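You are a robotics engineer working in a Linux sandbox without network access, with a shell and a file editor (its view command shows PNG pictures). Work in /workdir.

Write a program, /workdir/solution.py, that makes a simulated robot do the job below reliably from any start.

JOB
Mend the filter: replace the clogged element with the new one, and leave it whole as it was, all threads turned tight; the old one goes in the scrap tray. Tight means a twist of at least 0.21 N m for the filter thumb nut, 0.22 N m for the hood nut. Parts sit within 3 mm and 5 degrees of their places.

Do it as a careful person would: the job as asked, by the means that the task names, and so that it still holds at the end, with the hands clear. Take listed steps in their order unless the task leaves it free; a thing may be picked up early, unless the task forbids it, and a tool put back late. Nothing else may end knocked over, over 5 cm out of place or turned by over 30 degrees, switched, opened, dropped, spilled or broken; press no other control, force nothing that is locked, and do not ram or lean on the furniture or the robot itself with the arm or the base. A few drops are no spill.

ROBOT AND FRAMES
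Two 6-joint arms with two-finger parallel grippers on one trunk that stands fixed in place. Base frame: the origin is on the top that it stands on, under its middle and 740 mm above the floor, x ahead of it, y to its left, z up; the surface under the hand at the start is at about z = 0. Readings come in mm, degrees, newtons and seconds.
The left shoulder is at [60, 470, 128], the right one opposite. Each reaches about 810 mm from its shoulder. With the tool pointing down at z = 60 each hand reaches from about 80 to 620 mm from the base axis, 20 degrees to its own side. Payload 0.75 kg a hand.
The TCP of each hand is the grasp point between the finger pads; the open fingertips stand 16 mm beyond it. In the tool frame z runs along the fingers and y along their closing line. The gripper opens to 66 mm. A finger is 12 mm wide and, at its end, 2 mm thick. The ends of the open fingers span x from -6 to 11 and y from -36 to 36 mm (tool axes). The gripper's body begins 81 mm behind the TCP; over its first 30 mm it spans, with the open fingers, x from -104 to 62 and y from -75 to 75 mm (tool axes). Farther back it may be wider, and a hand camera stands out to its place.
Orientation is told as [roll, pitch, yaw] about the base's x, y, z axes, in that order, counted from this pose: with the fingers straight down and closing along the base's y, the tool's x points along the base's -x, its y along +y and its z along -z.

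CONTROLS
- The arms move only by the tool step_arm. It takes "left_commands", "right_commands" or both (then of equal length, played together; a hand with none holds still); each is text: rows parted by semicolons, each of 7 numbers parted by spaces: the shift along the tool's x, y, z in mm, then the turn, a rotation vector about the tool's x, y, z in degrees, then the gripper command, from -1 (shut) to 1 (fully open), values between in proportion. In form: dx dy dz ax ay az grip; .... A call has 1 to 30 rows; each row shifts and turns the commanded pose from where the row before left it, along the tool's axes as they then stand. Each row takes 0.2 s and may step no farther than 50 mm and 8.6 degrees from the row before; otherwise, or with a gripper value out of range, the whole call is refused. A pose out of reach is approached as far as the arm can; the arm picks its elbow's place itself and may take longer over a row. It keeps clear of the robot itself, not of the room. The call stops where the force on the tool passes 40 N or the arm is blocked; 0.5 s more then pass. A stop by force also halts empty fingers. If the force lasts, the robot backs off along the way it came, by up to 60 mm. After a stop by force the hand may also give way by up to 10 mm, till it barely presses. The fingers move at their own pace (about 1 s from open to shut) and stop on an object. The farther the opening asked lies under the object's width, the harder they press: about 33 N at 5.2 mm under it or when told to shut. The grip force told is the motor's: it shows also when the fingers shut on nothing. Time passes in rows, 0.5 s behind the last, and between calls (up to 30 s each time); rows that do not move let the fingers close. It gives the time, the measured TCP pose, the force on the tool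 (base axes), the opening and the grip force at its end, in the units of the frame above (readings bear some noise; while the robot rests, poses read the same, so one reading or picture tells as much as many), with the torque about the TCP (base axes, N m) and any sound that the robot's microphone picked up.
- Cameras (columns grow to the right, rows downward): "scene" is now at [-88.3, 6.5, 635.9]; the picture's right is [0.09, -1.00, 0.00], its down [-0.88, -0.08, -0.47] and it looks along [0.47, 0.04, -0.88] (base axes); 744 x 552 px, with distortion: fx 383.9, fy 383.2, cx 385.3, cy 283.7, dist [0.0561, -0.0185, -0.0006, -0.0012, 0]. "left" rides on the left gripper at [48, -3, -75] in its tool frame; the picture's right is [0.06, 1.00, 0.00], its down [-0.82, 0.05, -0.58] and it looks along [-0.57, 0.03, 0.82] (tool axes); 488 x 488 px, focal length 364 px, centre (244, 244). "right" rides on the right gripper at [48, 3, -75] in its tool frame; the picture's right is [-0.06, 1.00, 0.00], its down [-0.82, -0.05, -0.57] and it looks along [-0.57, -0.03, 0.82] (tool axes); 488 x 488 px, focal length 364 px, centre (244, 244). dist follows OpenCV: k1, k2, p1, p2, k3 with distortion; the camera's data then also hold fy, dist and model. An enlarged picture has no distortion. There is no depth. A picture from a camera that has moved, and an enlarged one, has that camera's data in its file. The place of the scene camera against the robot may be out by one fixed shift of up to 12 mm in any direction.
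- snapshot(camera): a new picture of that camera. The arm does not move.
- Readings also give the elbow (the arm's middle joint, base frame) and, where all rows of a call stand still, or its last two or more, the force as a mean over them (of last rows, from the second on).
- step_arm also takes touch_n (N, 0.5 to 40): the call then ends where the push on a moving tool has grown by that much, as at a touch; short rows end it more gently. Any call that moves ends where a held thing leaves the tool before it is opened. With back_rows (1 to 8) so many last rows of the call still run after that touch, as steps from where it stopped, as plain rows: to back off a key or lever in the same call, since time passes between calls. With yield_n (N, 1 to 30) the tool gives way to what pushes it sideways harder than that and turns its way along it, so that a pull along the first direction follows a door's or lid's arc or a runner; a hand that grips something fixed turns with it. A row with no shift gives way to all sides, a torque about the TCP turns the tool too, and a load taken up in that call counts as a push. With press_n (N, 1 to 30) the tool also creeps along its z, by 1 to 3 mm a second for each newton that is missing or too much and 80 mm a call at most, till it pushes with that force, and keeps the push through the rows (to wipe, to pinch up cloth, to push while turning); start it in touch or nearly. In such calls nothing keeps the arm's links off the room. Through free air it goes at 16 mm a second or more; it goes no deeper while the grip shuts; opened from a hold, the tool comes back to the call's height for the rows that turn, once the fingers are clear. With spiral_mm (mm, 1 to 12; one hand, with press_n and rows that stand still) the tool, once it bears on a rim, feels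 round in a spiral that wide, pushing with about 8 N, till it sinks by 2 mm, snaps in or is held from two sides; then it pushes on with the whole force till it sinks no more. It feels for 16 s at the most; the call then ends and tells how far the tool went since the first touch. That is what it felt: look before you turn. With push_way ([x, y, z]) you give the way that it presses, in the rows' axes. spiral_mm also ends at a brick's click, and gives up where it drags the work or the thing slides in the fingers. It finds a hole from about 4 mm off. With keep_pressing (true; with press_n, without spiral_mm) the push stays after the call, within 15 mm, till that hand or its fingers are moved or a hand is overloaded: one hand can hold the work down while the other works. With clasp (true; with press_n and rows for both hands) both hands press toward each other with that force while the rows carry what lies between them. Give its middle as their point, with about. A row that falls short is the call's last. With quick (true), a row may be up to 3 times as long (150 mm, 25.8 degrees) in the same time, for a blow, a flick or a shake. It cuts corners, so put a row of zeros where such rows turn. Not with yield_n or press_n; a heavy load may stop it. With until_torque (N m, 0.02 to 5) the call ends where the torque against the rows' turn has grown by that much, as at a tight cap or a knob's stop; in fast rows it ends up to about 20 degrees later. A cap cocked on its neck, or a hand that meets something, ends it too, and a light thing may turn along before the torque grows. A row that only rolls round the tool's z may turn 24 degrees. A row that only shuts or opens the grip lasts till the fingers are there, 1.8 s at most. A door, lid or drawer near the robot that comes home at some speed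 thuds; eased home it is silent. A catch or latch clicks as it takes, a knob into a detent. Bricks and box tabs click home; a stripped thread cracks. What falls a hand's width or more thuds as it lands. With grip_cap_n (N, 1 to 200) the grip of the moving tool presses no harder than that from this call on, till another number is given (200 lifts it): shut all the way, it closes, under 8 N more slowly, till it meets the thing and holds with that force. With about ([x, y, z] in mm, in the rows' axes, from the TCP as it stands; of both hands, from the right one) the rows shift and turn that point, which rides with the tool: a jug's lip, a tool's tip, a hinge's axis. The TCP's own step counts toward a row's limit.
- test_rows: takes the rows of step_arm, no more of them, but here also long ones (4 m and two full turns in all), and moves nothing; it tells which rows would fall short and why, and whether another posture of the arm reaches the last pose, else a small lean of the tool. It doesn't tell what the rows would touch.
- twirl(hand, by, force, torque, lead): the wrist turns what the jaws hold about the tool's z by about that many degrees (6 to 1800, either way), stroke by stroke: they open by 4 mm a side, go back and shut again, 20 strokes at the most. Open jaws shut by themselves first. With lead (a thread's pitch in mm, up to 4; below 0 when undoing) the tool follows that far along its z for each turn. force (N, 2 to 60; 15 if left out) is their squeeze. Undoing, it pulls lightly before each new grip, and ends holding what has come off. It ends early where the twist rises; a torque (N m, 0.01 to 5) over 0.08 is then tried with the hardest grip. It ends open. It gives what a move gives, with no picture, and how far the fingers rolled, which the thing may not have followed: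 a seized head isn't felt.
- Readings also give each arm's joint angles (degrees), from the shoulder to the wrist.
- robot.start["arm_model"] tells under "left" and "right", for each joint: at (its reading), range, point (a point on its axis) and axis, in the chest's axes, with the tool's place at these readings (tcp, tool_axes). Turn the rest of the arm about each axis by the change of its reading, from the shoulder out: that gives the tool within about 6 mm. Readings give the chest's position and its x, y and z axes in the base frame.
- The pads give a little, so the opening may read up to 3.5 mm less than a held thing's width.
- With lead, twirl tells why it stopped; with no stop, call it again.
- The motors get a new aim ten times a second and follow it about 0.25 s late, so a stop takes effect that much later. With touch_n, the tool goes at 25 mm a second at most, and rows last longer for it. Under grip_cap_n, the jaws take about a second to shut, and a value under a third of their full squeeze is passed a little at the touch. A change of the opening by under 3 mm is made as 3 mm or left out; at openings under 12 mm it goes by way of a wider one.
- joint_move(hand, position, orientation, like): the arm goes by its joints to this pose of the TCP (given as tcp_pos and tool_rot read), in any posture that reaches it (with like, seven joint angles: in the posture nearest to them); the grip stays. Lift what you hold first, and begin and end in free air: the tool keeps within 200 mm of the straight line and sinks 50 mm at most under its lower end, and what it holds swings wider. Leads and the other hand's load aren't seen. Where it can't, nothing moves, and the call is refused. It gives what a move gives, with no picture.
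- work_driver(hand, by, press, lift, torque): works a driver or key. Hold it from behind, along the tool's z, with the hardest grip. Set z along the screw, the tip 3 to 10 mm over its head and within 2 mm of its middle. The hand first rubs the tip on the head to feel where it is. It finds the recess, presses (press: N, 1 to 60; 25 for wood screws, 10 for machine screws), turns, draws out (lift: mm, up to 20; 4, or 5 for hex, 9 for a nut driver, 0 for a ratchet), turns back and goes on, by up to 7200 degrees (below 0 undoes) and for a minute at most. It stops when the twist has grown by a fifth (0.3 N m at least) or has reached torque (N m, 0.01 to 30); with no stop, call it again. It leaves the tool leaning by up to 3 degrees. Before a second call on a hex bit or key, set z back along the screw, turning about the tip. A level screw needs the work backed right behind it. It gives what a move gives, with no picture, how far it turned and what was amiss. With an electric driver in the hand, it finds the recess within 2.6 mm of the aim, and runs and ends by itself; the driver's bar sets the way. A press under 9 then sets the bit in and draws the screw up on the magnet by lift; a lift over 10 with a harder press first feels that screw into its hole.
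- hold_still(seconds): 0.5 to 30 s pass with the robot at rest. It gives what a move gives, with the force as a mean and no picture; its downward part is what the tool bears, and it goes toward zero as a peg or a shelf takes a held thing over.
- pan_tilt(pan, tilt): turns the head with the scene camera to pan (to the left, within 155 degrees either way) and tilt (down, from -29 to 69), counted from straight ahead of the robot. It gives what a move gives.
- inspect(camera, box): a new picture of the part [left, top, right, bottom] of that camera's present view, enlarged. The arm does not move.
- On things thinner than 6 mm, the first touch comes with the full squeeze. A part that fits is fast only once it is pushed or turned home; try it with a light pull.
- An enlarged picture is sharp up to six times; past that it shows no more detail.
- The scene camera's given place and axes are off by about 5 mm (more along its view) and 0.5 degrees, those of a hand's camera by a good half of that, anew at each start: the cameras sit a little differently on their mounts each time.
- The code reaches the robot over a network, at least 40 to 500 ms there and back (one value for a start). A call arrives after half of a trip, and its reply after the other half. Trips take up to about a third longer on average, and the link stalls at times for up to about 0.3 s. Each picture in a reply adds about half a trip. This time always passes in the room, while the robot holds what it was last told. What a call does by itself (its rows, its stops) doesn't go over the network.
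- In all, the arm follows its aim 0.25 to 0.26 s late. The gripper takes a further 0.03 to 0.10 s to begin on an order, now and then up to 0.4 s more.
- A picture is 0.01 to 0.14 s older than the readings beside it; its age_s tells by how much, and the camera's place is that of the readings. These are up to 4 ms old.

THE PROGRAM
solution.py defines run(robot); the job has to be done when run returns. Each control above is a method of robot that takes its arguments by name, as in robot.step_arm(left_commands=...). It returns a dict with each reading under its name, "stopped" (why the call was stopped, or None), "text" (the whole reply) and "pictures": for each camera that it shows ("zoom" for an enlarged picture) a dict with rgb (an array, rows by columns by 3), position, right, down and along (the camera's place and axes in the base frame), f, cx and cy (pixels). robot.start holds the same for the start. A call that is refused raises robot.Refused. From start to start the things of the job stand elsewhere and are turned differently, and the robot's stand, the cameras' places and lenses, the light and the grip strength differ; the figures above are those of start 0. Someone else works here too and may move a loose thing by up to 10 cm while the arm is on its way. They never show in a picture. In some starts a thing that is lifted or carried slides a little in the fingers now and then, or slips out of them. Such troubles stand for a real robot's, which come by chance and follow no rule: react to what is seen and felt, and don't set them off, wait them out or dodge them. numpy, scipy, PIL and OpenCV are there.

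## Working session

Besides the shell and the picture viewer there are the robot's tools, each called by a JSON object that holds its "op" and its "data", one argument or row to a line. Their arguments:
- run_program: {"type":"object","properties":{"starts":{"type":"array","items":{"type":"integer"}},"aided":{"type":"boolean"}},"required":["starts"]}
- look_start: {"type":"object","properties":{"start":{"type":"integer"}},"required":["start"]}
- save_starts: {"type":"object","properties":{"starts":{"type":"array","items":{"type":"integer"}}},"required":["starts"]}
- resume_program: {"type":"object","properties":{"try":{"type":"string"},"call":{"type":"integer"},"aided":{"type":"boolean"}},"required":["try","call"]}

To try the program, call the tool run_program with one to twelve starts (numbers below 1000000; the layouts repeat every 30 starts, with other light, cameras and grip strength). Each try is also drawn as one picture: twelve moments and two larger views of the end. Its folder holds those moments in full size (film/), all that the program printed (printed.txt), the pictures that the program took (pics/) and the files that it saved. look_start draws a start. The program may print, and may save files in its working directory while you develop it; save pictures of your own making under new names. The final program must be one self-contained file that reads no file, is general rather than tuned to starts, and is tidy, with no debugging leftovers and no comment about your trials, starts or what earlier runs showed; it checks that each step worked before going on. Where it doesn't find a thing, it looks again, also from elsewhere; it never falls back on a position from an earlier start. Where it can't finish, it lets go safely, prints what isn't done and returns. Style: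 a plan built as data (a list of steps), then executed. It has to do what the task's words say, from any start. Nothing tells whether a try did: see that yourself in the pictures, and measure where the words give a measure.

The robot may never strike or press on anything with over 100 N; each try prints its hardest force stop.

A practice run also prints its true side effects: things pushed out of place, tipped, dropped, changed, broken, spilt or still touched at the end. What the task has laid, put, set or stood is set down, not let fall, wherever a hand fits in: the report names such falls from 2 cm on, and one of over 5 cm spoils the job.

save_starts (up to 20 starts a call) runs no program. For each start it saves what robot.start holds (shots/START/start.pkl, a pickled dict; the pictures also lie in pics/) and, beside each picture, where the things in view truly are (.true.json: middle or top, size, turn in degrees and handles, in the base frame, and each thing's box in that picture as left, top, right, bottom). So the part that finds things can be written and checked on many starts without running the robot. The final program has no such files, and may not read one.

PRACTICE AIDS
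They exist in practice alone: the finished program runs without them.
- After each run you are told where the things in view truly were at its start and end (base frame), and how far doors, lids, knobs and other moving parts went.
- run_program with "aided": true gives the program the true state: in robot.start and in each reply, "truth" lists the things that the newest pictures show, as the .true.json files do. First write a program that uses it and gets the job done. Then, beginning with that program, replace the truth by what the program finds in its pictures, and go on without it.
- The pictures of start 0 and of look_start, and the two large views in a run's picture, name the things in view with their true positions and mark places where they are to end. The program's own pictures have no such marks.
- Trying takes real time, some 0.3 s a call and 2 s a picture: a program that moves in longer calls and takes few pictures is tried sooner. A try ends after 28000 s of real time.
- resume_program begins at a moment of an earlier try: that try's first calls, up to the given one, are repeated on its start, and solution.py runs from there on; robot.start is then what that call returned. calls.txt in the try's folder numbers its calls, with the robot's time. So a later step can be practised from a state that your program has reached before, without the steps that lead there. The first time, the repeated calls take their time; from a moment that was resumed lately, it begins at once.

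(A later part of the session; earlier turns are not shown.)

View /workdir/runs/055_start183/film.png

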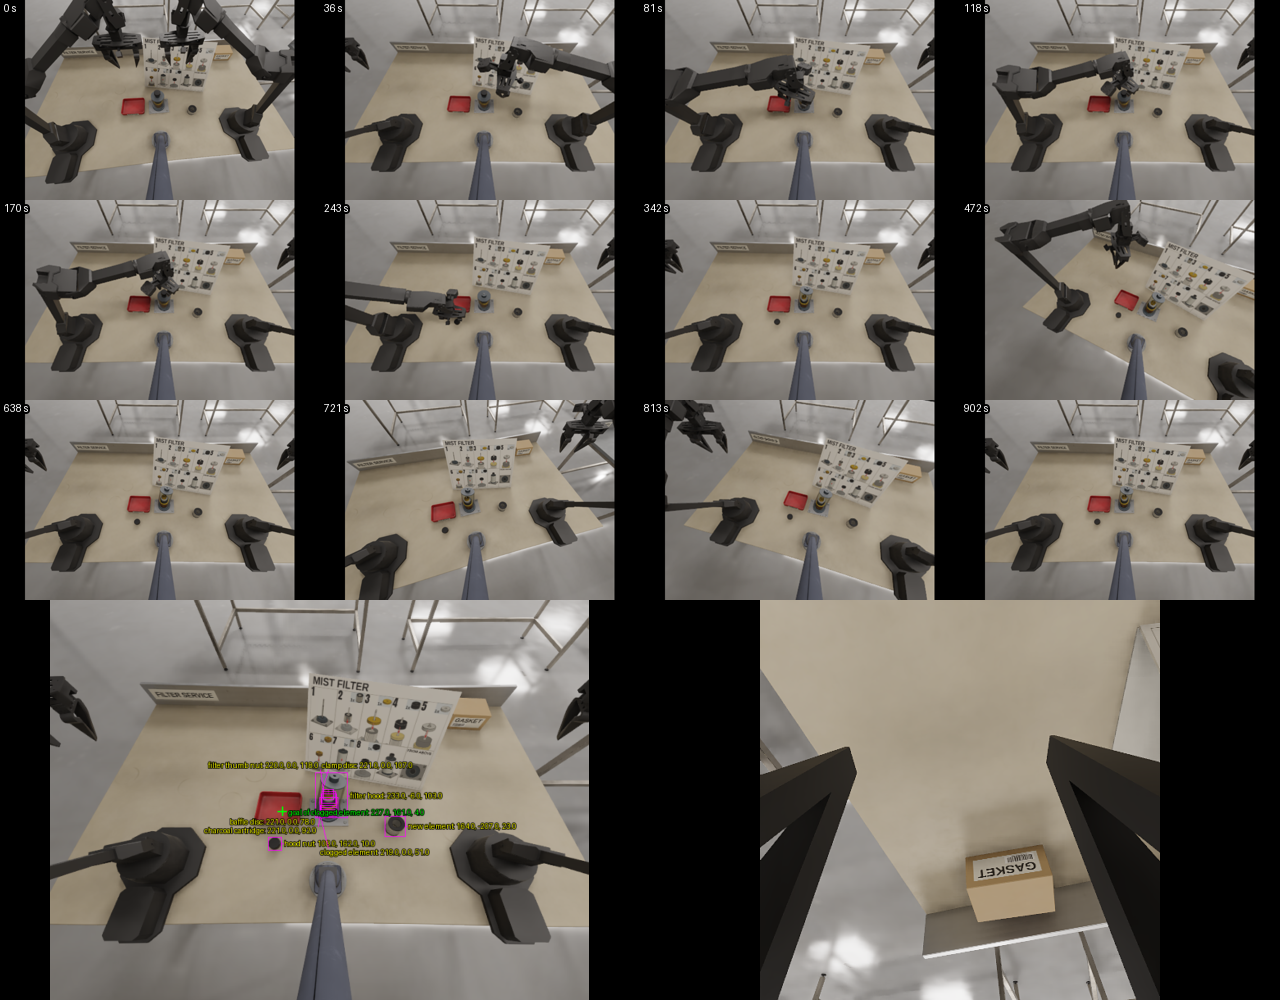

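```bash
cd /workdir/dev; cat build.sh; wc -l src/*; cat src/6_job.py
```

```text
#!/bin/bash
# usage: build.sh [tail files...]  -> ../solution.py ; always refreshes lib.py
cd /workdir/dev
cat src/*.py > lib.py
cat lib.py "$@" > ../solution.py
  107 src/1_geometry.py
  112 src/2_parts.py
  277 src/3_vision.py
  354 src/4_arm.py
  262 src/5_bench.py
  605 src/6_job.py
 1717 total


# ---------------------------------------------------------------- the job

ROUGHLY = (2.5, 2.5)
STROKE = 305.0                  # of the wrist, turning a nut
SEARCH = [STILL, STILL] + [size * spin(2, angle)[:, 0] for size in (1.6, 3.0) for angle in (0, 180, 90, 270, 45, 225, 135, 315)]
ON_ITS_SIDE = [spin(2, heading) @ spin(1, 90) for heading in range(0, 360, 30)]
CRAMPED = ((600, 15), (600, 8), (1000, 8), (1500, 5), (2500, 2))        # crowding and ease of a place: ever less is asked
MEETING = (330, 0, 310)         # where one hand passes a part to the other


class Job:
    """The steps of the plan, and what they are made of."""

    def __init__(self, robot):
        self.robot, self.bench = robot, Bench()
        self.arms = Arm(robot, "right"), Arm(robot, "left")
        self.camera_error = STILL

    # getting about

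    def move(self, arm, goal):
        """Go round all things to the goal. One arm works at a time, so the other goes to rest first."""
        for other in self.arms:
            if other is not arm:
                self.rest(other)
        arm.travel(arm.sweep(self.bench.route(arm, goal), 24 if arm.held else 34))

    def has_room(self, arm, goal):
        return arm.reaches(goal) and self.bench.clearances([goal], arm.width)[0] > ROOM

    def rest(self, arm):
        goal = pose((250, -520 * arm.mirror, 300), tool_axes(-15 * arm.mirror))
        if norm(arm.miss(goal)[:3]) > 50:
            arm.travel(arm.sweep(self.bench.route(arm, goal), 34))
            arm.relax()

    def rise(self, arm, by):
        """Go up as far as the arm reaches, and away from the camera pole if that is near."""
        out = arm.tool[:3, 3] * [1, 1, 0]
        way = UP + out / 200 * (norm(out) < 110)
        goals = [shifted(arm.tool, height * way) for height in np.arange(by, 0, -4)]
        for goal in filter(arm.reaches, goals):
            return arm.go(goal, 10, ROUGHLY)

    # looking

    def overview(self, pan=0):
        self.robot.pan_tilt(pan=pan, tilt=62)
        view = View(self.robot.snapshot(camera="scene")["pictures"]["scene"])
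        view.frame = shifted(view.frame, -self.camera_error)
        return Overview(view)

    def close_up(self, camera, view, pixel):
        """An enlarged picture of what the view shows round this pixel."""
        rows, columns = view.mask.shape
        left, top = np.clip(np.rint(pixel) - (80, 60), 0, (columns - 160, rows - 120)).astype(int).tolist()
        picture = self.robot.inspect(camera=camera, box=[left, top, left + 160, top + 120])["pictures"]["zoom"]
        return View(picture, view.frame @ inv(camera_frame(view.picture)) @ camera_frame(picture))

    def find_filter(self):
        """Find the filter, whose known size also tells how high the head camera truly is."""
        for pan in (0, -20, 20):
            overview = self.overview(pan)
            self.bench.filter, _ = overview.filter()
            shown, under = self.bench.filter_parts()
            move, share = locate(overview.view, shown, (20, 20, 0), (8, 8, 10, 0.3, 0.3, 3), under, 2.0)
            if share > SURE:
                found = move @ self.bench.filter
                self.bench.filter = standing(found[:3, 3] * [1, 1, 0], bearing(found[:, 0]))
                self.camera_error = self.camera_error + found[2, 3] * UP
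                return
        self.bench.filter = None
        raise Trouble("the filter is not to be seen")

    def missing(self):
        known = [*self.bench.stack, *self.bench.loose, *(arm.held for arm in self.arms)]
        return [part for part in (*AS_FOUND, NEW_ELEMENT) if part not in known]

    def survey(self, pan=0):
        """Look for the tray, the leaflet and the parts that are not known to be on the rod."""
        bench = self.bench
        for arm in self.arms:
            self.rest(arm)
        bench.overview = overview = self.overview(pan)
        (tray, red), (leaflet, pale) = overview.tray(), overview.leaflet()
        bench.tray, bench.leaflet = tray if red > 0.6 else None, leaflet if pale > 0.4 else bench.leaflet
        for part in filter(bench.comes_next, self.missing()):
            self.seek_on_rod(overview, part)
        last_seen, bench.loose = bench.loose, {}
        self.seek_on_table("scene", overview)
        bench.loose = {**last_seen, **bench.loose}

    def seek_on_table(self, camera, overview):
        """Try the missing parts on each stray thing in the picture; a tall one that was dropped also on its side."""
        bench, sightings = self.bench, []
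        for lying, pixel in product((False, True), overview.strays(bench.things([TRAY]))):
            plain = [part for share, part, _ in bench.sort_out(sightings) if share > PLAIN]
            wanted = [part for part in self.missing() if part not in plain and (not lying or part in bench.dropped and part.tall)]
            if not wanted:
                break
            view = self.close_up(camera, overview.view, pixel)
            for part, axes in product(wanted, ON_ITS_SIDE if lying else [np.eye(3)]):
                height = part.radius if lying else part.middle
                middle = bench.ground_under(overview.view.ground(pixel, height)[0]) + height * UP
                frame, share = locate_loose(view, part, pose(middle - part.middle * axes[:, 2], axes), 15 + part.height / 3, 2.0)
                seen = share > SURE + 0.1 and overview.shows_wall(part, frame) if lying else share > SURE
                if seen and overview.shows_warm(part, frame) == part.warm:
                    sightings.append((share, part, frame))
        bench.loose = {part: frame for _, part, frame in bench.sort_out(sightings)}

    def seek_on_rod(self, overview, part):
        """See whether a part has slipped down the rod."""
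        bench = self.bench
        start = bench.on_rod(part.seat + 4)
        view = self.close_up("scene", overview.view, overview.view.project(carried(start, UP * part.middle)))
        move, share = locate(view, [(part, start)], (0, 0, 8), (1, 1, 3, 0.5, 0.5, 0.01), bench.filter_parts()[0], 1.0)
        if share > SURE and (part.seat != NEW_ELEMENT.seat or overview.shows_warm(part, start) == part.warm):
            bench.stack[part] = np.clip((move @ start)[2, 3], part.seat, part.seat + 8)

    def search(self):
        """Look for missing parts to both sides, and with the hand cameras, which see behind things."""
        for pan in (-25, 25):
            if self.missing():
                self.seek_on_table("scene", self.overview(pan))
        for offset in sorted(lattice((130, 260, 0), 130), key=lambda offset: norm(offset - [130, 0, 0])):
            target = self.bench.filter[:3, 3] + offset
            for arm in self.arms:
                goal = arm.aimed_at(target, 400, arm.heading_to(target), -10)
                if self.missing() and not arm.held and self.has_room(arm, goal):
                    self.move(arm, goal)
                    arm.relax()
                    self.seek_on_table(arm.side, Overview(arm.look()))
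                    break

    def sight_filter(self, arm, view, reach=4, least=SURE):
        """Set the arm right by a picture of the filter. Tells whether it shows the filter as it should be."""
        shown, under = self.bench.filter_parts()
        return arm.calibrate(view, shown, under + ([(arm.held, arm.load)] if arm.held else []), reach, least) >= least

    def sight_part(self, arm, part, reach):
        """Find a loose part near where it is thought to be. A nut that was dropped may be upside down."""
        arm.relax()
        view, start = arm.look(), self.bench.loose.pop(part)
        fits = [locate_loose(view, part, start, reach)]
        if part.pitch and part in self.bench.dropped:
            fits.append(locate_loose(view, part, start @ part.reversal, reach))
        frame, share = max(fits, key=lambda fit: fit[1] - 0.05 * fit[0][2, 2])
        if share < SURE:
            raise Trouble(f"the {part.name} is not where it was")
        self.bench.loose[part] = frame

    def sight_load(self, arm):
        """See how the held part sits in the fingers. Gives the picture."""
        self.check_hold(arm)
        arm.relax()
        part, view = arm.held, arm.look()
        view.frame, frame = arm.mount, view.frame
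        move, share = pose(), SURE
        for reach, turn in ((3, 3), (10, 12)):
            if share < PLAIN:
                fit = locate(view, [(part, inv(arm.grip))], (reach, 0, reach), (reach * 0.7, 0.4, reach * 0.7, 0.7, turn, 0.01), grid=1.0)
                move, share = fit if fit[1] > share else (move, share)
        now, first = squared(move @ inv(arm.grip), [0, 1, 0]), inv(part.grip(arm.lean))
        turn, aside = tilt_of(inv(first) @ now), abs(now - first)[0, 3]
        arm.askew = share == SURE or (turn > 4 or aside > 3 if part.pitch else turn > 8)
        arm.grip, view.frame = inv(now), frame
        return view

    def check_hold(self, arm):
        if not arm.grips(arm.held):
            raise Trouble(f"the {arm.held.name} is not properly held")

    # taking

    def merit(self, arm, part, lean, place):
        """How well the arm can hold the part at a place, or on the rod if that is None; under 0 it is tight."""
        bench = self.bench
        if place is not None:
            return max(bench.stances(arm, part, place, part.grip(lean)).values(), default=-np.inf)
        heading = arm.heading_to(bench.filter[:3, 3])
        spare = min(arm.spare(bench.on_rod(height, heading) @ part.grip(lean)) for height in (part.seat, ROD_TOP + 20))
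        farther = bench.filter[1, 3] * arm.mirror > 0       # the nearer arm has to do with what reach it has
        return min(spare - SPARE * farther, 40 - norm((bench.filter[:3, 3] - arm.shoulder)[:2]) / 25) if lean in part.leans else -np.inf

    def handler(self, part, *places):
        """The arm and lean that serve best at all these places, or None. For one place alone a tight fit will do."""
        options = [(min(self.merit(arm, part, lean, place) for place in places), arm, lean)
                   for arm in self.arms for lean in sorted({0, 20, 35, 45, *part.leans})]
        options = [((merit > 0, merit - lean / 5), arm, lean) for merit, arm, lean in options if merit > -SPARE * (len(places) == 1)]
        return max(options, key=lambda option: option[0])[1:] if options else None

    def whereabouts(self, part):
        if part in self.bench.stack:
            return None
        if part not in self.bench.loose:
            raise Trouble(f"the {part.name} is not to be seen")
        return self.bench.ground_under(self.bench.loose[part][:3, 3])

    def grasp(self, arm, part, goal):
        arm.settle(goal, 6)
        arm.shut()
        if not arm.grips(part):
            raise Trouble(f"the fingers missed the {part.name}")

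    def check_stack(self, arm):
        """Look that the top part sits as it should."""
        arm.relax()
        view, (*below, (part, frame)) = arm.look(), self.bench.filter_parts()[0]
        self.sight_filter(arm, view, 8)
        move, share = locate(view, [(part, frame)], STILL, (0.7, 0.7, 1.5, 1, 1, 0.01), below)
        if share < SURE or abs(move @ frame - frame)[2, 3] > 4 or tilt_of(move) > 4:
            del self.bench.stack[part]
            raise Trouble(f"the {part.name} does not sit right")

    def over_stack(self, arm, part, heading, lean):
        """Bring the open hand over the top part of the filter, and look."""
        goal = self.bench.on_rod(self.bench.stack[part], heading) @ part.grip(lean)
        height = self.bench.top + 16 + TIP - goal[2, 3]
        self.move(arm, shifted(goal, height * UP))
        arm.play(arm.rows_to_grip(FULL_OPENING))
        arm.go(shifted(goal, min(height, 45) * UP), 10, ROUGHLY)
        self.check_stack(arm)

    def leave_stack(self, arm):
        """Let go of the top part, look that it sits right, and lift the hand clear."""
        self.let_go(arm)
        self.rise(arm, 35)
        self.check_stack(arm)
        self.rise(arm, self.bench.top + 16 + TIP - arm.tool[2, 3])

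    def take_off(self, arm, part, lean):
        """Take the top part off the rod."""
        bench = self.bench
        heading = arm.heading_to(bench.filter[:3, 3])
        self.over_stack(arm, part, heading, lean)
        if part.pitch:
            self.unscrew(arm, part, heading)
        else:
            self.grasp(arm, part, bench.on_rod(bench.stack[part], heading) @ part.grip(lean))
        del bench.stack[part]
        arm.held, arm.grip, arm.lean = part, part.grip(lean), lean
        arm.go(bench.on_rod(ROD_TOP + 14, bearing(arm.load[:, 0])) @ arm.grip, 6, ROUGHLY)
        self.sight_load(arm)

    def unscrew(self, arm, nut, heading):
        """Turn the nut stroke by stroke till a light pull lifts it."""
        bench = self.bench
        arm.play(arm.rows_to_roll(STROKE / 2))
        for _ in range(16):
            self.grasp(arm, nut, bench.on_rod(bench.stack[nut], heading - STROKE / 2) @ nut.grip(0))
            arm.play(arm.rows_to_relax() + arm.rows_to_roll(-STROKE, 16))
            bench.stack[nut] = min(bench.stack[nut] + nut.pitch * STROKE / 360, nut.seat + 6 * nut.pitch)
            if not arm.feel(shifted(arm.tool, 12 * UP), 4):
                return
            arm.release(opening_for(nut), STROKE)
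        raise Trouble(f"the {nut.name} does not come loose")

    def pick_up(self, arm, part, lean):
        """Take a part from the table."""
        bench = self.bench
        if not lies(bench.loose[part]):
            place = self.whereabouts(part)
            bench.loose[part] = standing(place, bench.stance(arm, part, place, part.grip(lean)))

        def grip():
            return part.reversal @ part.grip(lean) if tilt_of(bench.loose[part]) > 135 else part.grip(lean)

        def goal(distance):
            return drawn_off(bench.loose[part], distance) @ grip()

        self.move(arm, goal(HOVER))
        self.sight_part(arm, part, 18)
        arm.play(arm.rows_to_grip(opening_for(part)))
        arm.go(goal(18), 10, ROUGHLY)
        self.sight_part(arm, part, 4)
        self.grasp(arm, part, goal(0))
        arm.held, arm.grip, arm.lean = part, grip(), lean
        del bench.loose[part]
        self.rise(arm, 20)
        self.sight_load(arm)
        self.rise(arm, HOVER - 20)

    def pick_up_fallen(self, part):
        """Take a part that lies on its side, with a lean that lets the hand stand it up. Only the hood's ends differ."""
        bench = self.bench
        frames = [bench.loose[part]] + [bench.loose[part] @ part.reversal] * (part is not HOOD)
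        options = [(bench.ease(arm, part, frame, part.grip(lean)), arm, frame, lean)
                   for arm, frame, lean in product(self.arms, frames, (46, 57, 68, 75))]
        for merit, arm, frame, lean in sorted(options, key=lambda option: option[3] / 10 - option[0]):
            if merit > 0 and self.place_for(arm, part, part.grip(lean)) is not None:
                bench.loose[part] = frame
                return self.pick_up(arm, part, lean)
        raise Trouble(f"the {part.name} has fallen out of reach")

    def hand_over(self, giver):
        """Pass a nut that is held upside down to the other hand, which so gets it the right way up."""
        nut, (taker,) = giver.held, set(self.arms) - {giver}
        self.move(giver, squared(pose(MEETING, spin(0, -90 * giver.mirror)), giver.mirror * UP) @ giver.grip)
        self.sight_load(giver)
        frame = squared(giver.load, (taker.mirror, 0, 0))

        def goal(distance):
            return frame @ shifted(nut.grip(0), distance * UP)

        taker.release(opening_for(nut))
        taker.travel(taker.sweep(self.bench.route(taker, goal(HOVER)), 34))
        try:
            for distance, reach, grid in ((HOVER, 16, 2.0), (18, 4, 1.0)):
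                taker.go(goal(distance), 10, ROUGHLY)
                taker.relax()
                move, share = locate(taker.look(), [(nut, frame)], (reach,) * 3, (3, 3, 3, 2, 0.01, 2), grid=grid)
                if share < SURE:
                    raise Trouble(f"the {taker.side} hand can't make out the {nut.name}")
                frame = move @ frame
            self.grasp(taker, nut, goal(0))
            taker.held, taker.grip, taker.lean = nut, nut.grip(0), 0
            self.let_go(giver)
        finally:
            if not taker.held:
                taker.release()
            taker.go(goal(HOVER), 10, ROUGHLY)
        self.sight_load(taker)

    def take(self, part, *destinations):
        """Take the part from where it is with an arm that can bring it to the destination. Gives that arm."""
        if part in self.bench.loose and lies(self.bench.loose[part]):
            self.pick_up_fallen(part)
        for arm in self.arms:
            if arm.held is part and arm.upside_down:
                self.hand_over(arm)
        for arm in self.arms:
            if arm.held is part:
                if all(not arm.askew and self.merit(arm, part, arm.lean, place) > 0 for place in destinations):
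                    return arm
                self.set_aside(part, *destinations)
        source = self.whereabouts(part)
        choice = self.handler(part, source, *destinations)
        if not choice and destinations:
            self.set_aside(part, *destinations)
            source = self.whereabouts(part)
            choice = self.handler(part, source, *destinations)
        if not choice:
            raise Trouble(f"the {part.name} is out of reach")
        arm, lean = choice
        (self.take_off if source is None else self.pick_up)(arm, part, lean)
        return self.take(part, *destinations) if arm.upside_down else arm

    # putting

    def let_go(self, arm):
        arm.held = None
        arm.release(arm.width + 24)

    def place_for(self, arm, part, grip, *destinations):
        """A free place for the part, at best one from where an arm can take it on to the rod or to the given destination."""
        reached = []
        for crowding, ease in CRAMPED:
            for place in self.bench.free_places(arm, part, crowding):
                apart = all(norm(place - other) > 35 for other in reached)
                if apart and any(merit > ease for merit in self.bench.stances(arm, part, place, grip).values()):
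                    if self.handler(part, place, *(destinations or [None])):
                        return place
                    reached.append(place)
        return reached[0] if reached else None

    def bring_over(self, arm, place):
        """Carry the held part to above this place. Gives its heading there."""
        heading = self.bench.stance(arm, arm.held, place, arm.grip)
        self.move(arm, standing(place + HOVER * UP, heading) @ arm.grip)
        self.sight_load(arm)
        return heading

    def set_down(self, arm, place, heading):
        """Stand the held part at the place under it."""
        part = arm.held
        arm.go(standing(place + 10 * UP, heading) @ arm.grip, 10, (1.5, 2))
        if not arm.feel(standing(place - 18 * UP, heading) @ arm.grip, 4):
            raise Trouble(f"the {part.name} finds nothing to stand on")
        self.check_hold(arm)
        if arm.load[2, 3] > place[2] + 9:
            raise Trouble(f"something is under the {part.name}")
        self.bench.loose[part] = pose(arm.load[:3, 3])
        self.bench.dropped.discard(part)
        self.let_go(arm)
        self.rise(arm, 30)
        self.sight_part(arm, part, 8)
        self.rise(arm, HOVER - 30)

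    def lower_on_rod(self, arm, heading, rest):
        """Thread the held part on the rod and down to the height where it should come to rest."""
        bench, part, height = self.bench, arm.held, ROD_TOP
        self.move(arm, bench.on_rod(height + 16, heading) @ arm.grip)
        for aside in SEARCH:
            room = 0.5 if ROD_SHOULDER - 4 < height < ROD_TOP - 3 else 1.0

            def goal(height):
                return shifted(bench.on_rod(height, heading), room * aside) @ arm.grip

            arm.go(goal(height + 12), 6, (1.5, 2))
            self.sight_filter(arm, self.sight_load(arm))
            if arm.askew:
                raise Trouble(f"the {part.name} sits askew in the fingers")
            arm.go(goal(height + 5.5), 4)
            arm.feel(goal(part.narrows if height > part.narrows + 30 else rest - 15), 6.5, goal(arm.load[2, 3]))
            if max(rest, ROD_SHOULDER) + 2.5 < arm.load[2, 3] < ROD_TOP - 3:        # nothing but rubbing holds it here
                arm.feel(goal(rest - 15), 6.5, goal(arm.load[2, 3]), push=6)
            self.check_hold(arm)
            height = min(arm.load[2, 3], ROD_TOP)
            if height < rest + 4 and (not part.pitch or self.start_thread(arm)):
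                return
        raise Trouble(f"the {part.name} does not go on")

    def start_thread(self, arm):
        """Turn the nut that is pressed on its thread. Tells whether it has caught."""
        arm.play(arm.rows_to_roll(STROKE, 10), until_torque=0.15)
        if arm.feel(shifted(arm.tool, 12 * UP), 4):
            return True
        arm.play(arm.rows_to_roll(-STROKE, 16))
        return False

    # the steps

    def prepare(self):
        """Find out where things stand, and how the arms and their cameras truly lie."""
        for arm in self.arms:
            arm.errors, arm.doubt = np.zeros(9), FIRST_DOUBT
            self.rest(arm)
            arm.mount = camera_on_tool(arm.look().picture, arm.given_mount, arm.width)
        self.find_filter()
        self.survey()
        middle = self.bench.on_rod(100)[:3, 3]
        for arm in sorted(self.arms, key=lambda arm: -norm(arm.shoulder - middle)):
            heading, good, least = arm.heading_to(middle), 0, PLAIN
            for aside, lean in ((0, 25), (0, 0), (45, 0), (-45, 0), (0, 42), (20, 30), (-20, 30), (20, 10), (-20, 10)):
                goal = arm.aimed_at(middle, 255, heading + aside, lean)
                if good < 4 and self.has_room(arm, goal):
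                    self.move(arm, goal)
                    arm.relax()
                    least -= 0.025
                    good += self.sight_filter(arm, arm.look(), 10 if good else 45, least)
            if good < 2:
                raise Trouble(f"the {arm.side} hand can't make out the filter")

    def set_aside(self, part, *destinations):
        """Stand the part on the table."""
        if part in self.bench.loose and not lies(self.bench.loose[part]) and not destinations:
            return
        arm = self.take(part)
        place = self.place_for(arm, part, arm.grip, *destinations)
        if place is None:
            raise Trouble(f"there is no room for the {part.name}")
        self.set_down(arm, place, self.bring_over(arm, place))

    def scrap(self, part):
        """Stand the part in the middle of the tray."""
        bench = self.bench
        if bench.tray is None:
            raise Trouble("the scrap tray is not to be seen")
        if part in bench.loose and self.whereabouts(part)[2] == TRAY_FLOOR:
            return
        place = bench.ground_under(bench.tray[:3, 3])
        arm = self.take(part, place)
        heading = self.bring_over(arm, place)
        if not self.overview().shows_tray(bench.tray):
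            raise Trouble("the scrap tray is not where it was")
        self.set_down(arm, place, heading)

    def put_on(self, part):
        bench = self.bench
        arm = self.take(part, None)
        heading = arm.heading_to(bench.filter[:3, 3])
        if part.pitch:
            self.lower_on_rod(arm, heading + STROKE / 2, part.seat + 6.3 * part.pitch)
        else:
            self.lower_on_rod(arm, heading, part.seat)
        bench.stack[part] = part.seat + 5.3 * part.pitch
        self.leave_stack(arm)

    def tighten(self, nut):
        """Run the nut down and draw it up. Each grip that slips beyond the twist needed lowers the margin asked."""
        bench, idle, margin = self.bench, [0.06], 0.07
        if nut not in bench.stack:
            self.put_on(nut)
        arm = max(self.arms, key=lambda arm: self.merit(arm, nut, 0, None))
        heading = arm.heading_to(bench.filter[:3, 3])
        self.over_stack(arm, nut, heading, 0)
        arm.play(arm.rows_to_roll(-STROKE / 2))
        for _ in range(14):
            self.grasp(arm, nut, bench.on_rod(bench.stack[nut], heading + STROKE / 2) @ nut.grip(0))
            arm.relax()
            start, needed = arm.joints[5], np.mean(idle) + nut.tight
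            if arm.play(arm.rows_to_roll(STROKE - 15, 5), until_torque=0.1) and arm.twist < np.mean(idle) + 0.08:
                idle.append(arm.twist)
            else:
                beyond = self.draw_up(arm, needed + 0.1) - needed
                if beyond > margin:
                    bench.stack[nut] = nut.seat
                    return self.leave_stack(arm)
                margin *= 0.75 if beyond > 0 else 1
            turn = abs(arm.joints[5] - start)
            bench.stack[nut] = max(bench.stack[nut] - nut.pitch * turn / 360, nut.seat)
            arm.release(opening_for(nut), -turn)
        raise Trouble(f"the {nut.name} does not get tight")

    def draw_up(self, arm, twist):
        """Turn on by small steps till the wrist feels this twist. Gives the most that it felt, as a mean of two steps."""
        most = last = 0.0
        for _ in range(16):
            if most >= twist or abs(arm.joints[5]) > HIGHEST[5] - 3:
                break
            arm.play(arm.rows_to_roll(2.5))
            most, last = max(most, (last + arm.twist) / 2), arm.twist
        return most

    def withdraw(self):
        """Take the hands away and look that the clogged element is still in the tray."""
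        self.bench.loose.clear()
        self.survey()
        self.scrap(OLD_ELEMENT)
        for arm in self.arms:
            self.rest(arm)

    # after a trouble

    def get_clear(self, arm):
        """Lift the hand out of its work, with the part if it still holds that."""
        bench = self.bench
        if arm.stopped == FELL_SHORT:
            bench.barred.append(arm.tool)
        arm.wait(2)
        if arm.held and not arm.grips(arm.held):
            bench.dropped.add(arm.held)
            arm.held = None
        if not arm.held:
            self.let_go(arm)
        lowest = min(arm.tool[2, 3] - TIP, arm.load[2, 3] if arm.held else np.inf)
        at_rod = norm((arm.tool - bench.filter)[:2, 3]) < 40 if bench.filter is not None else False
        height = (bench.top + 16 if at_rod else HOVER) - lowest
        if at_rod and arm.held and height > 12 and arm.feel(shifted(arm.tool, 12 * UP), 4):
            bench.stack[arm.held] = arm.load[2, 3]
            self.let_go(arm)
        self.rise(arm, height)

    def recover(self, pan):
        """Get the hands clear and find out anew where things are."""
        for arm in self.arms:
            self.get_clear(arm)
        if self.bench.filter is not None:
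            self.survey(pan)
            self.search()

    def carry_out(self, step, *arguments):
        """Do a step, and after a trouble try it again. Tells whether it has worked."""
        for attempt, pan in enumerate((0, 0, 0, -15, 15, 0)):
            try:
                if attempt:
                    self.recover(pan)
                step(self, *arguments)
                return True
            except (Trouble, self.robot.Refused) as trouble:
                print(f"Trouble: {trouble}.")
        return False

    def give_up(self):
        """Stand a held part on the table and take the hands away."""
        for arm in self.arms:
            self.get_clear(arm)
            if arm.held:
                arm.grip = arm.held.reversal @ arm.grip if arm.upside_down else arm.grip
                self.set_aside(arm.held)
            self.rest(arm)


PLAN = [
    ("find the things", Job.prepare),
    ("take off the hood nut", Job.set_aside, HOOD_NUT),
    ("take off the hood", Job.set_aside, HOOD),
    ("take off the thumb nut", Job.set_aside, THUMB_NUT),
    ("take off the clamp disc", Job.set_aside, CLAMP),
    ("take off the charcoal cartridge", Job.set_aside, CHARCOAL),
    ("take off the baffle disc", Job.set_aside, BAFFLE),
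    ("put the clogged element in the scrap tray", Job.scrap, OLD_ELEMENT),
    ("put on the new element", Job.put_on, NEW_ELEMENT),
    ("put on the baffle disc", Job.put_on, BAFFLE),
    ("put on the charcoal cartridge", Job.put_on, CHARCOAL),
    ("put on the clamp disc", Job.put_on, CLAMP),
    ("start the thumb nut", Job.put_on, THUMB_NUT),
    ("tighten the thumb nut", Job.tighten, THUMB_NUT),
    ("put on the hood", Job.put_on, HOOD),
    ("start the hood nut", Job.put_on, HOOD_NUT),
    ("tighten the hood nut", Job.tighten, HOOD_NUT),
    ("check the tray and take the hands away", Job.withdraw),
]


def run(robot):
    job = Job(robot)
    for number, (_, step, *arguments) in enumerate(PLAN):
        if not job.carry_out(step, *arguments):
            job.carry_out(Job.give_up)
            print("Not done: " + "; ".join(words for words, *_ in PLAN[number:]) + ".")
            return
    print("The filter is mended.")
```

```bash
cd /workdir/dev; cat src/1_geometry.py src/2_parts.py
```

```text
"""Mend the mist filter: take it apart, swap the clogged element for the new one, build it up again.

Lengths are in mm, angles in degrees, forces in N. Poses are 4 x 4 matrices; a part's frame lies
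in the middle of its underside, with z along its axis.
"""
from dataclasses import dataclass
from functools import cached_property
from itertools import product

import cv2
import numpy as np
from numpy.linalg import inv, norm
from scipy.spatial import ConvexHull
from scipy.spatial.transform import Rotation


class Trouble(Exception):
    """A step did not work out."""


# ---------------------------------------------------------------- geometry

UP, STILL = np.array([0.0, 0.0, 1.0]), np.zeros(3)
FINGERS_DOWN = np.diag([-1.0, 1.0, -1.0])


def pose(place=(0, 0, 0), axes=np.eye(3)):
    matrix = np.eye(4)
    matrix[:3, :3], matrix[:3, 3] = axes, place
    return matrix


def standing(place, heading=0.0):
    return pose(place, spin(2, heading))


def drawn_off(frame, by):
    """The frame moved by so much: straight up if it stands, up and along its z if it lies."""
    way = UP + frame[:3, 2] * lies(frame)
    return shifted(frame, by * way / norm(way))


def spin(axis, degrees):
    """Rotation matrix about axis 0, 1 or 2."""
    c, s = np.cos(np.radians(degrees)), np.sin(np.radians(degrees))
    i, j = (axis + 1) % 3, (axis + 2) % 3
    matrix = np.eye(3)
    matrix[i, i], matrix[i, j], matrix[j, i], matrix[j, j] = c, -s, s, c
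    return matrix


def turned(vector):
    return Rotation.from_rotvec(vector, degrees=True).as_matrix()


def turn_of(axes):
    return Rotation.from_matrix(axes).as_rotvec(degrees=True)


def carried(frame, points):
    """Points given in a frame, told in that frame's parent."""
    return np.asarray(points, float) @ frame[:3, :3].T + frame[:3, 3]


def shifted(frame, by):
    return pose(frame[:3, 3] + by, frame[:3, :3])


def nudged(frame, change):
    """The frame shifted by change[:3] and turned about its origin by change[3:], in the parent's axes."""
    return pose(frame[:3, 3] + change[:3], turned(change[3:6]) @ frame[:3, :3])


def squared(frame, toward):
    """The frame spun about its own z till its y points as nearly as it can that way."""
    x = np.cross(toward, frame[:3, 2])
    x /= norm(x)
    return pose(frame[:3, 3], np.c_[x, np.cross(frame[:3, 2], x), frame[:3, 2]])


def tilt_of(frame):
    return np.degrees(np.arccos(np.clip(frame[2, 2], -1, 1)))


def lies(frame):
    return 45 < tilt_of(frame) < 135


def levelled(frame):
    """The frame turned a little so that it stands on one end, or lies with its x pointing down."""
    return pose(frame[:3, 3], spin(2, bearing(frame[:, 1]) - 90) @ spin(1, 90 * round(tilt_of(frame) / 90)))


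def bearing(vector):
    return np.degrees(np.arctan2(vector[1], vector[0]))


def tool_axes(heading, lean=0.0):
    """Fingers down, the camera looking toward the heading, the fingertips leaning that way too."""
    return spin(2, heading) @ spin(1, -lean) @ FINGERS_DOWN


def between(start, end, share):
    turn = turn_of(end[:3, :3] @ start[:3, :3].T)
    return nudged(start, share * np.r_[end[:3, 3] - start[:3, 3], turn])


# ---------------------------------------------------------------- the things of the job

TIP = 16.5                      # the fingertips' reach beyond the TCP
ROD_TOP = 157.0
ROD_SHOULDER = 116.6            # under it the rod is thicker
TRAY_FLOOR = 4.0


@dataclass(frozen=True)
class Shape:
    """A thing as a pile of round tiers (radius, from z, to z) and a convex block."""
    name: str
    tiers: tuple = ()
    block: tuple = ()           # the block's corners
    rings: tuple = ()           # further round edges that it shows: (radius, z)
    lines: tuple = ()           # straight edges that it shows: (from, to)
    clear: tuple = ()           # tiers of clear plastic

    @cached_property
    def hull(self):
        """Points on its outside."""
        rim = np.array([spin(2, angle)[:, 0] for angle in range(0, 360, 30)])
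        rims = [rim * radius + z * UP for radius, *ends in self.tiers + self.clear for z in ends]
        return np.vstack(rims + [np.reshape(self.block, (-1, 3))])

    @cached_property
    def faces(self):
        return ConvexHull(self.block).equations

    @property
    def height(self):
        return self.hull[:, 2].max()

    @property
    def middle(self):
        """The height round which its tiers show."""
        return np.mean(np.array(self.tiers)[:, 1:])

    @property
    def radius(self):
        return norm(self.hull[:, :2], axis=1).max()

    @property
    def tall(self):
        return self.height > 1.5 * self.radius

    @property
    def reversal(self):
        """The change of its frame that swaps its ends."""
        return pose(self.height * UP, spin(0, 180))

    def gaps(self, points):
        """How far points, given in its own frame, lie outside it."""
        out, z = norm(points[:, :2], axis=1), points[:, 2]
        gaps = [(points @ self.faces[:, :3].T + self.faces[:, 3]).max(1)] if self.block else []
        for radius, foot, top in self.tiers + self.clear:
            beyond = np.stack([out - radius, np.maximum(foot - z, z - top)])
            gaps.append(norm(np.maximum(beyond, 0), axis=0) + np.minimum(beyond.max(0), 0))
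        return np.min(gaps, 0)


@dataclass(frozen=True)
class Part(Shape):
    """A part of the filter, and how it is handled."""
    seat: float = 0.0           # height of its underside in the whole filter
    width: float = 0.0          # where the fingers take it
    tips: float = 0.0           # height of the fingertips then, over its underside
    leans: tuple = (0,)         # of the hand that puts it on or takes it off
    narrows: float = ROD_TOP    # down to this height it has plenty of room on the rod
    weight: float = 0.3
    warm: bool = False          # whether it is yellow or brown
    pitch: float = 0.0          # a nut's thread
    tight: float = 0.0          # and the twist that it needs, in N m

    def grip(self, lean):
        """The tool's pose in the part's frame."""
        axes = tool_axes(0, lean)
        toward_corner = min(lean / 9, 5.5) if self.tips < 10 or lean > 45 else 0
        return pose(self.tips * UP - axes @ [(0.7 if self.pitch else 2) + toward_corner, 0, TIP], axes)


def rectangle(x, y, z):
    return ((x, y, z), (-x, y, z), (-x, -y, z), (x, -y, z))


def outline(corners):
    return tuple(zip(corners, corners[1:] + corners[:1]))


BASE = Shape("filter base", ((40, 6, 20), (32.1, 20, 28), (11.7, 28, 34.7), (4, 34.7, ROD_SHOULDER), (2.9, ROD_SHOULDER, 156)),
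             block=rectangle(50, 65, 0) + rectangle(50, 65, 10), lines=outline(rectangle(49.8, 65, 6)))
TRAY = Shape("scrap tray", block=rectangle(70, 55, 0) + rectangle(70, 55, 30))
LEAFLET = Shape("leaflet", block=tuple((x, y, z) for x, z in ((0, 0), (153, 265), (193, 0)) for y in (-210, 210)))
POLE = Shape("camera pole", ((48, 0, 12),), block=rectangle(32, 32, 0) + tuple((x - 140, y, z) for x, y, z in rectangle(32, 32, 600)))
PLINTH = Shape("foot of an arm", ((105, 0, 25), (75, 25, 150)))

ELEMENT = dict(tiers=((25, 0.4, 3), (24.4, 3, 41.4), (25, 41.4, 44.5)), rings=((12.65, 44.2),),
               seat=28, width=50, tips=34, leans=(28, 35, 42), narrows=40)
OLD_ELEMENT = Part("clogged element", warm=True, **ELEMENT)
NEW_ELEMENT = Part("new element", **ELEMENT)
BAFFLE = Part("baffle disc", ((27, 0.4, 8.5),), rings=((4.6, 8.3),), seat=73, width=54, tips=2.5, warm=True)
CHARCOAL = Part("charcoal cartridge", ((23, 0.4, 19.6),), rings=((4.6, 19.3),), seat=82, width=46, tips=6)
CLAMP = Part("clamp disc", ((19.8, 0.2, 8.8),), rings=((4.7, 8.4),), seat=102, width=40, tips=2.5)
THUMB_NUT = Part("filter thumb nut", ((9, 0, 3.8), (13.8, 3.8, 13.6)), rings=((5.2, 0), (5.2, 13.6)),
                 seat=111, width=28, tips=4, warm=True, pitch=1.25, tight=0.21)
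HOOD = Part("filter hood", ((37.5, 110.5, 115), (13.9, 115, 130)), rings=((4.3, 130),), clear=((37.5, 0, 110.5),),
            seat=20, width=28, tips=118.5, leans=(20, 28), narrows=51, weight=1.0)
HOOD_NUT = Part("hood nut", ((9, 0, 7), (17.6, 7, 18.2), (16, 18.2, 20)), rings=((3.2, 0),),
                seat=150, width=36, tips=6, pitch=1.0, tight=0.22)
AS_FOUND = (OLD_ELEMENT, BAFFLE, CHARCOAL, CLAMP, THUMB_NUT, HOOD, HOOD_NUT)
```

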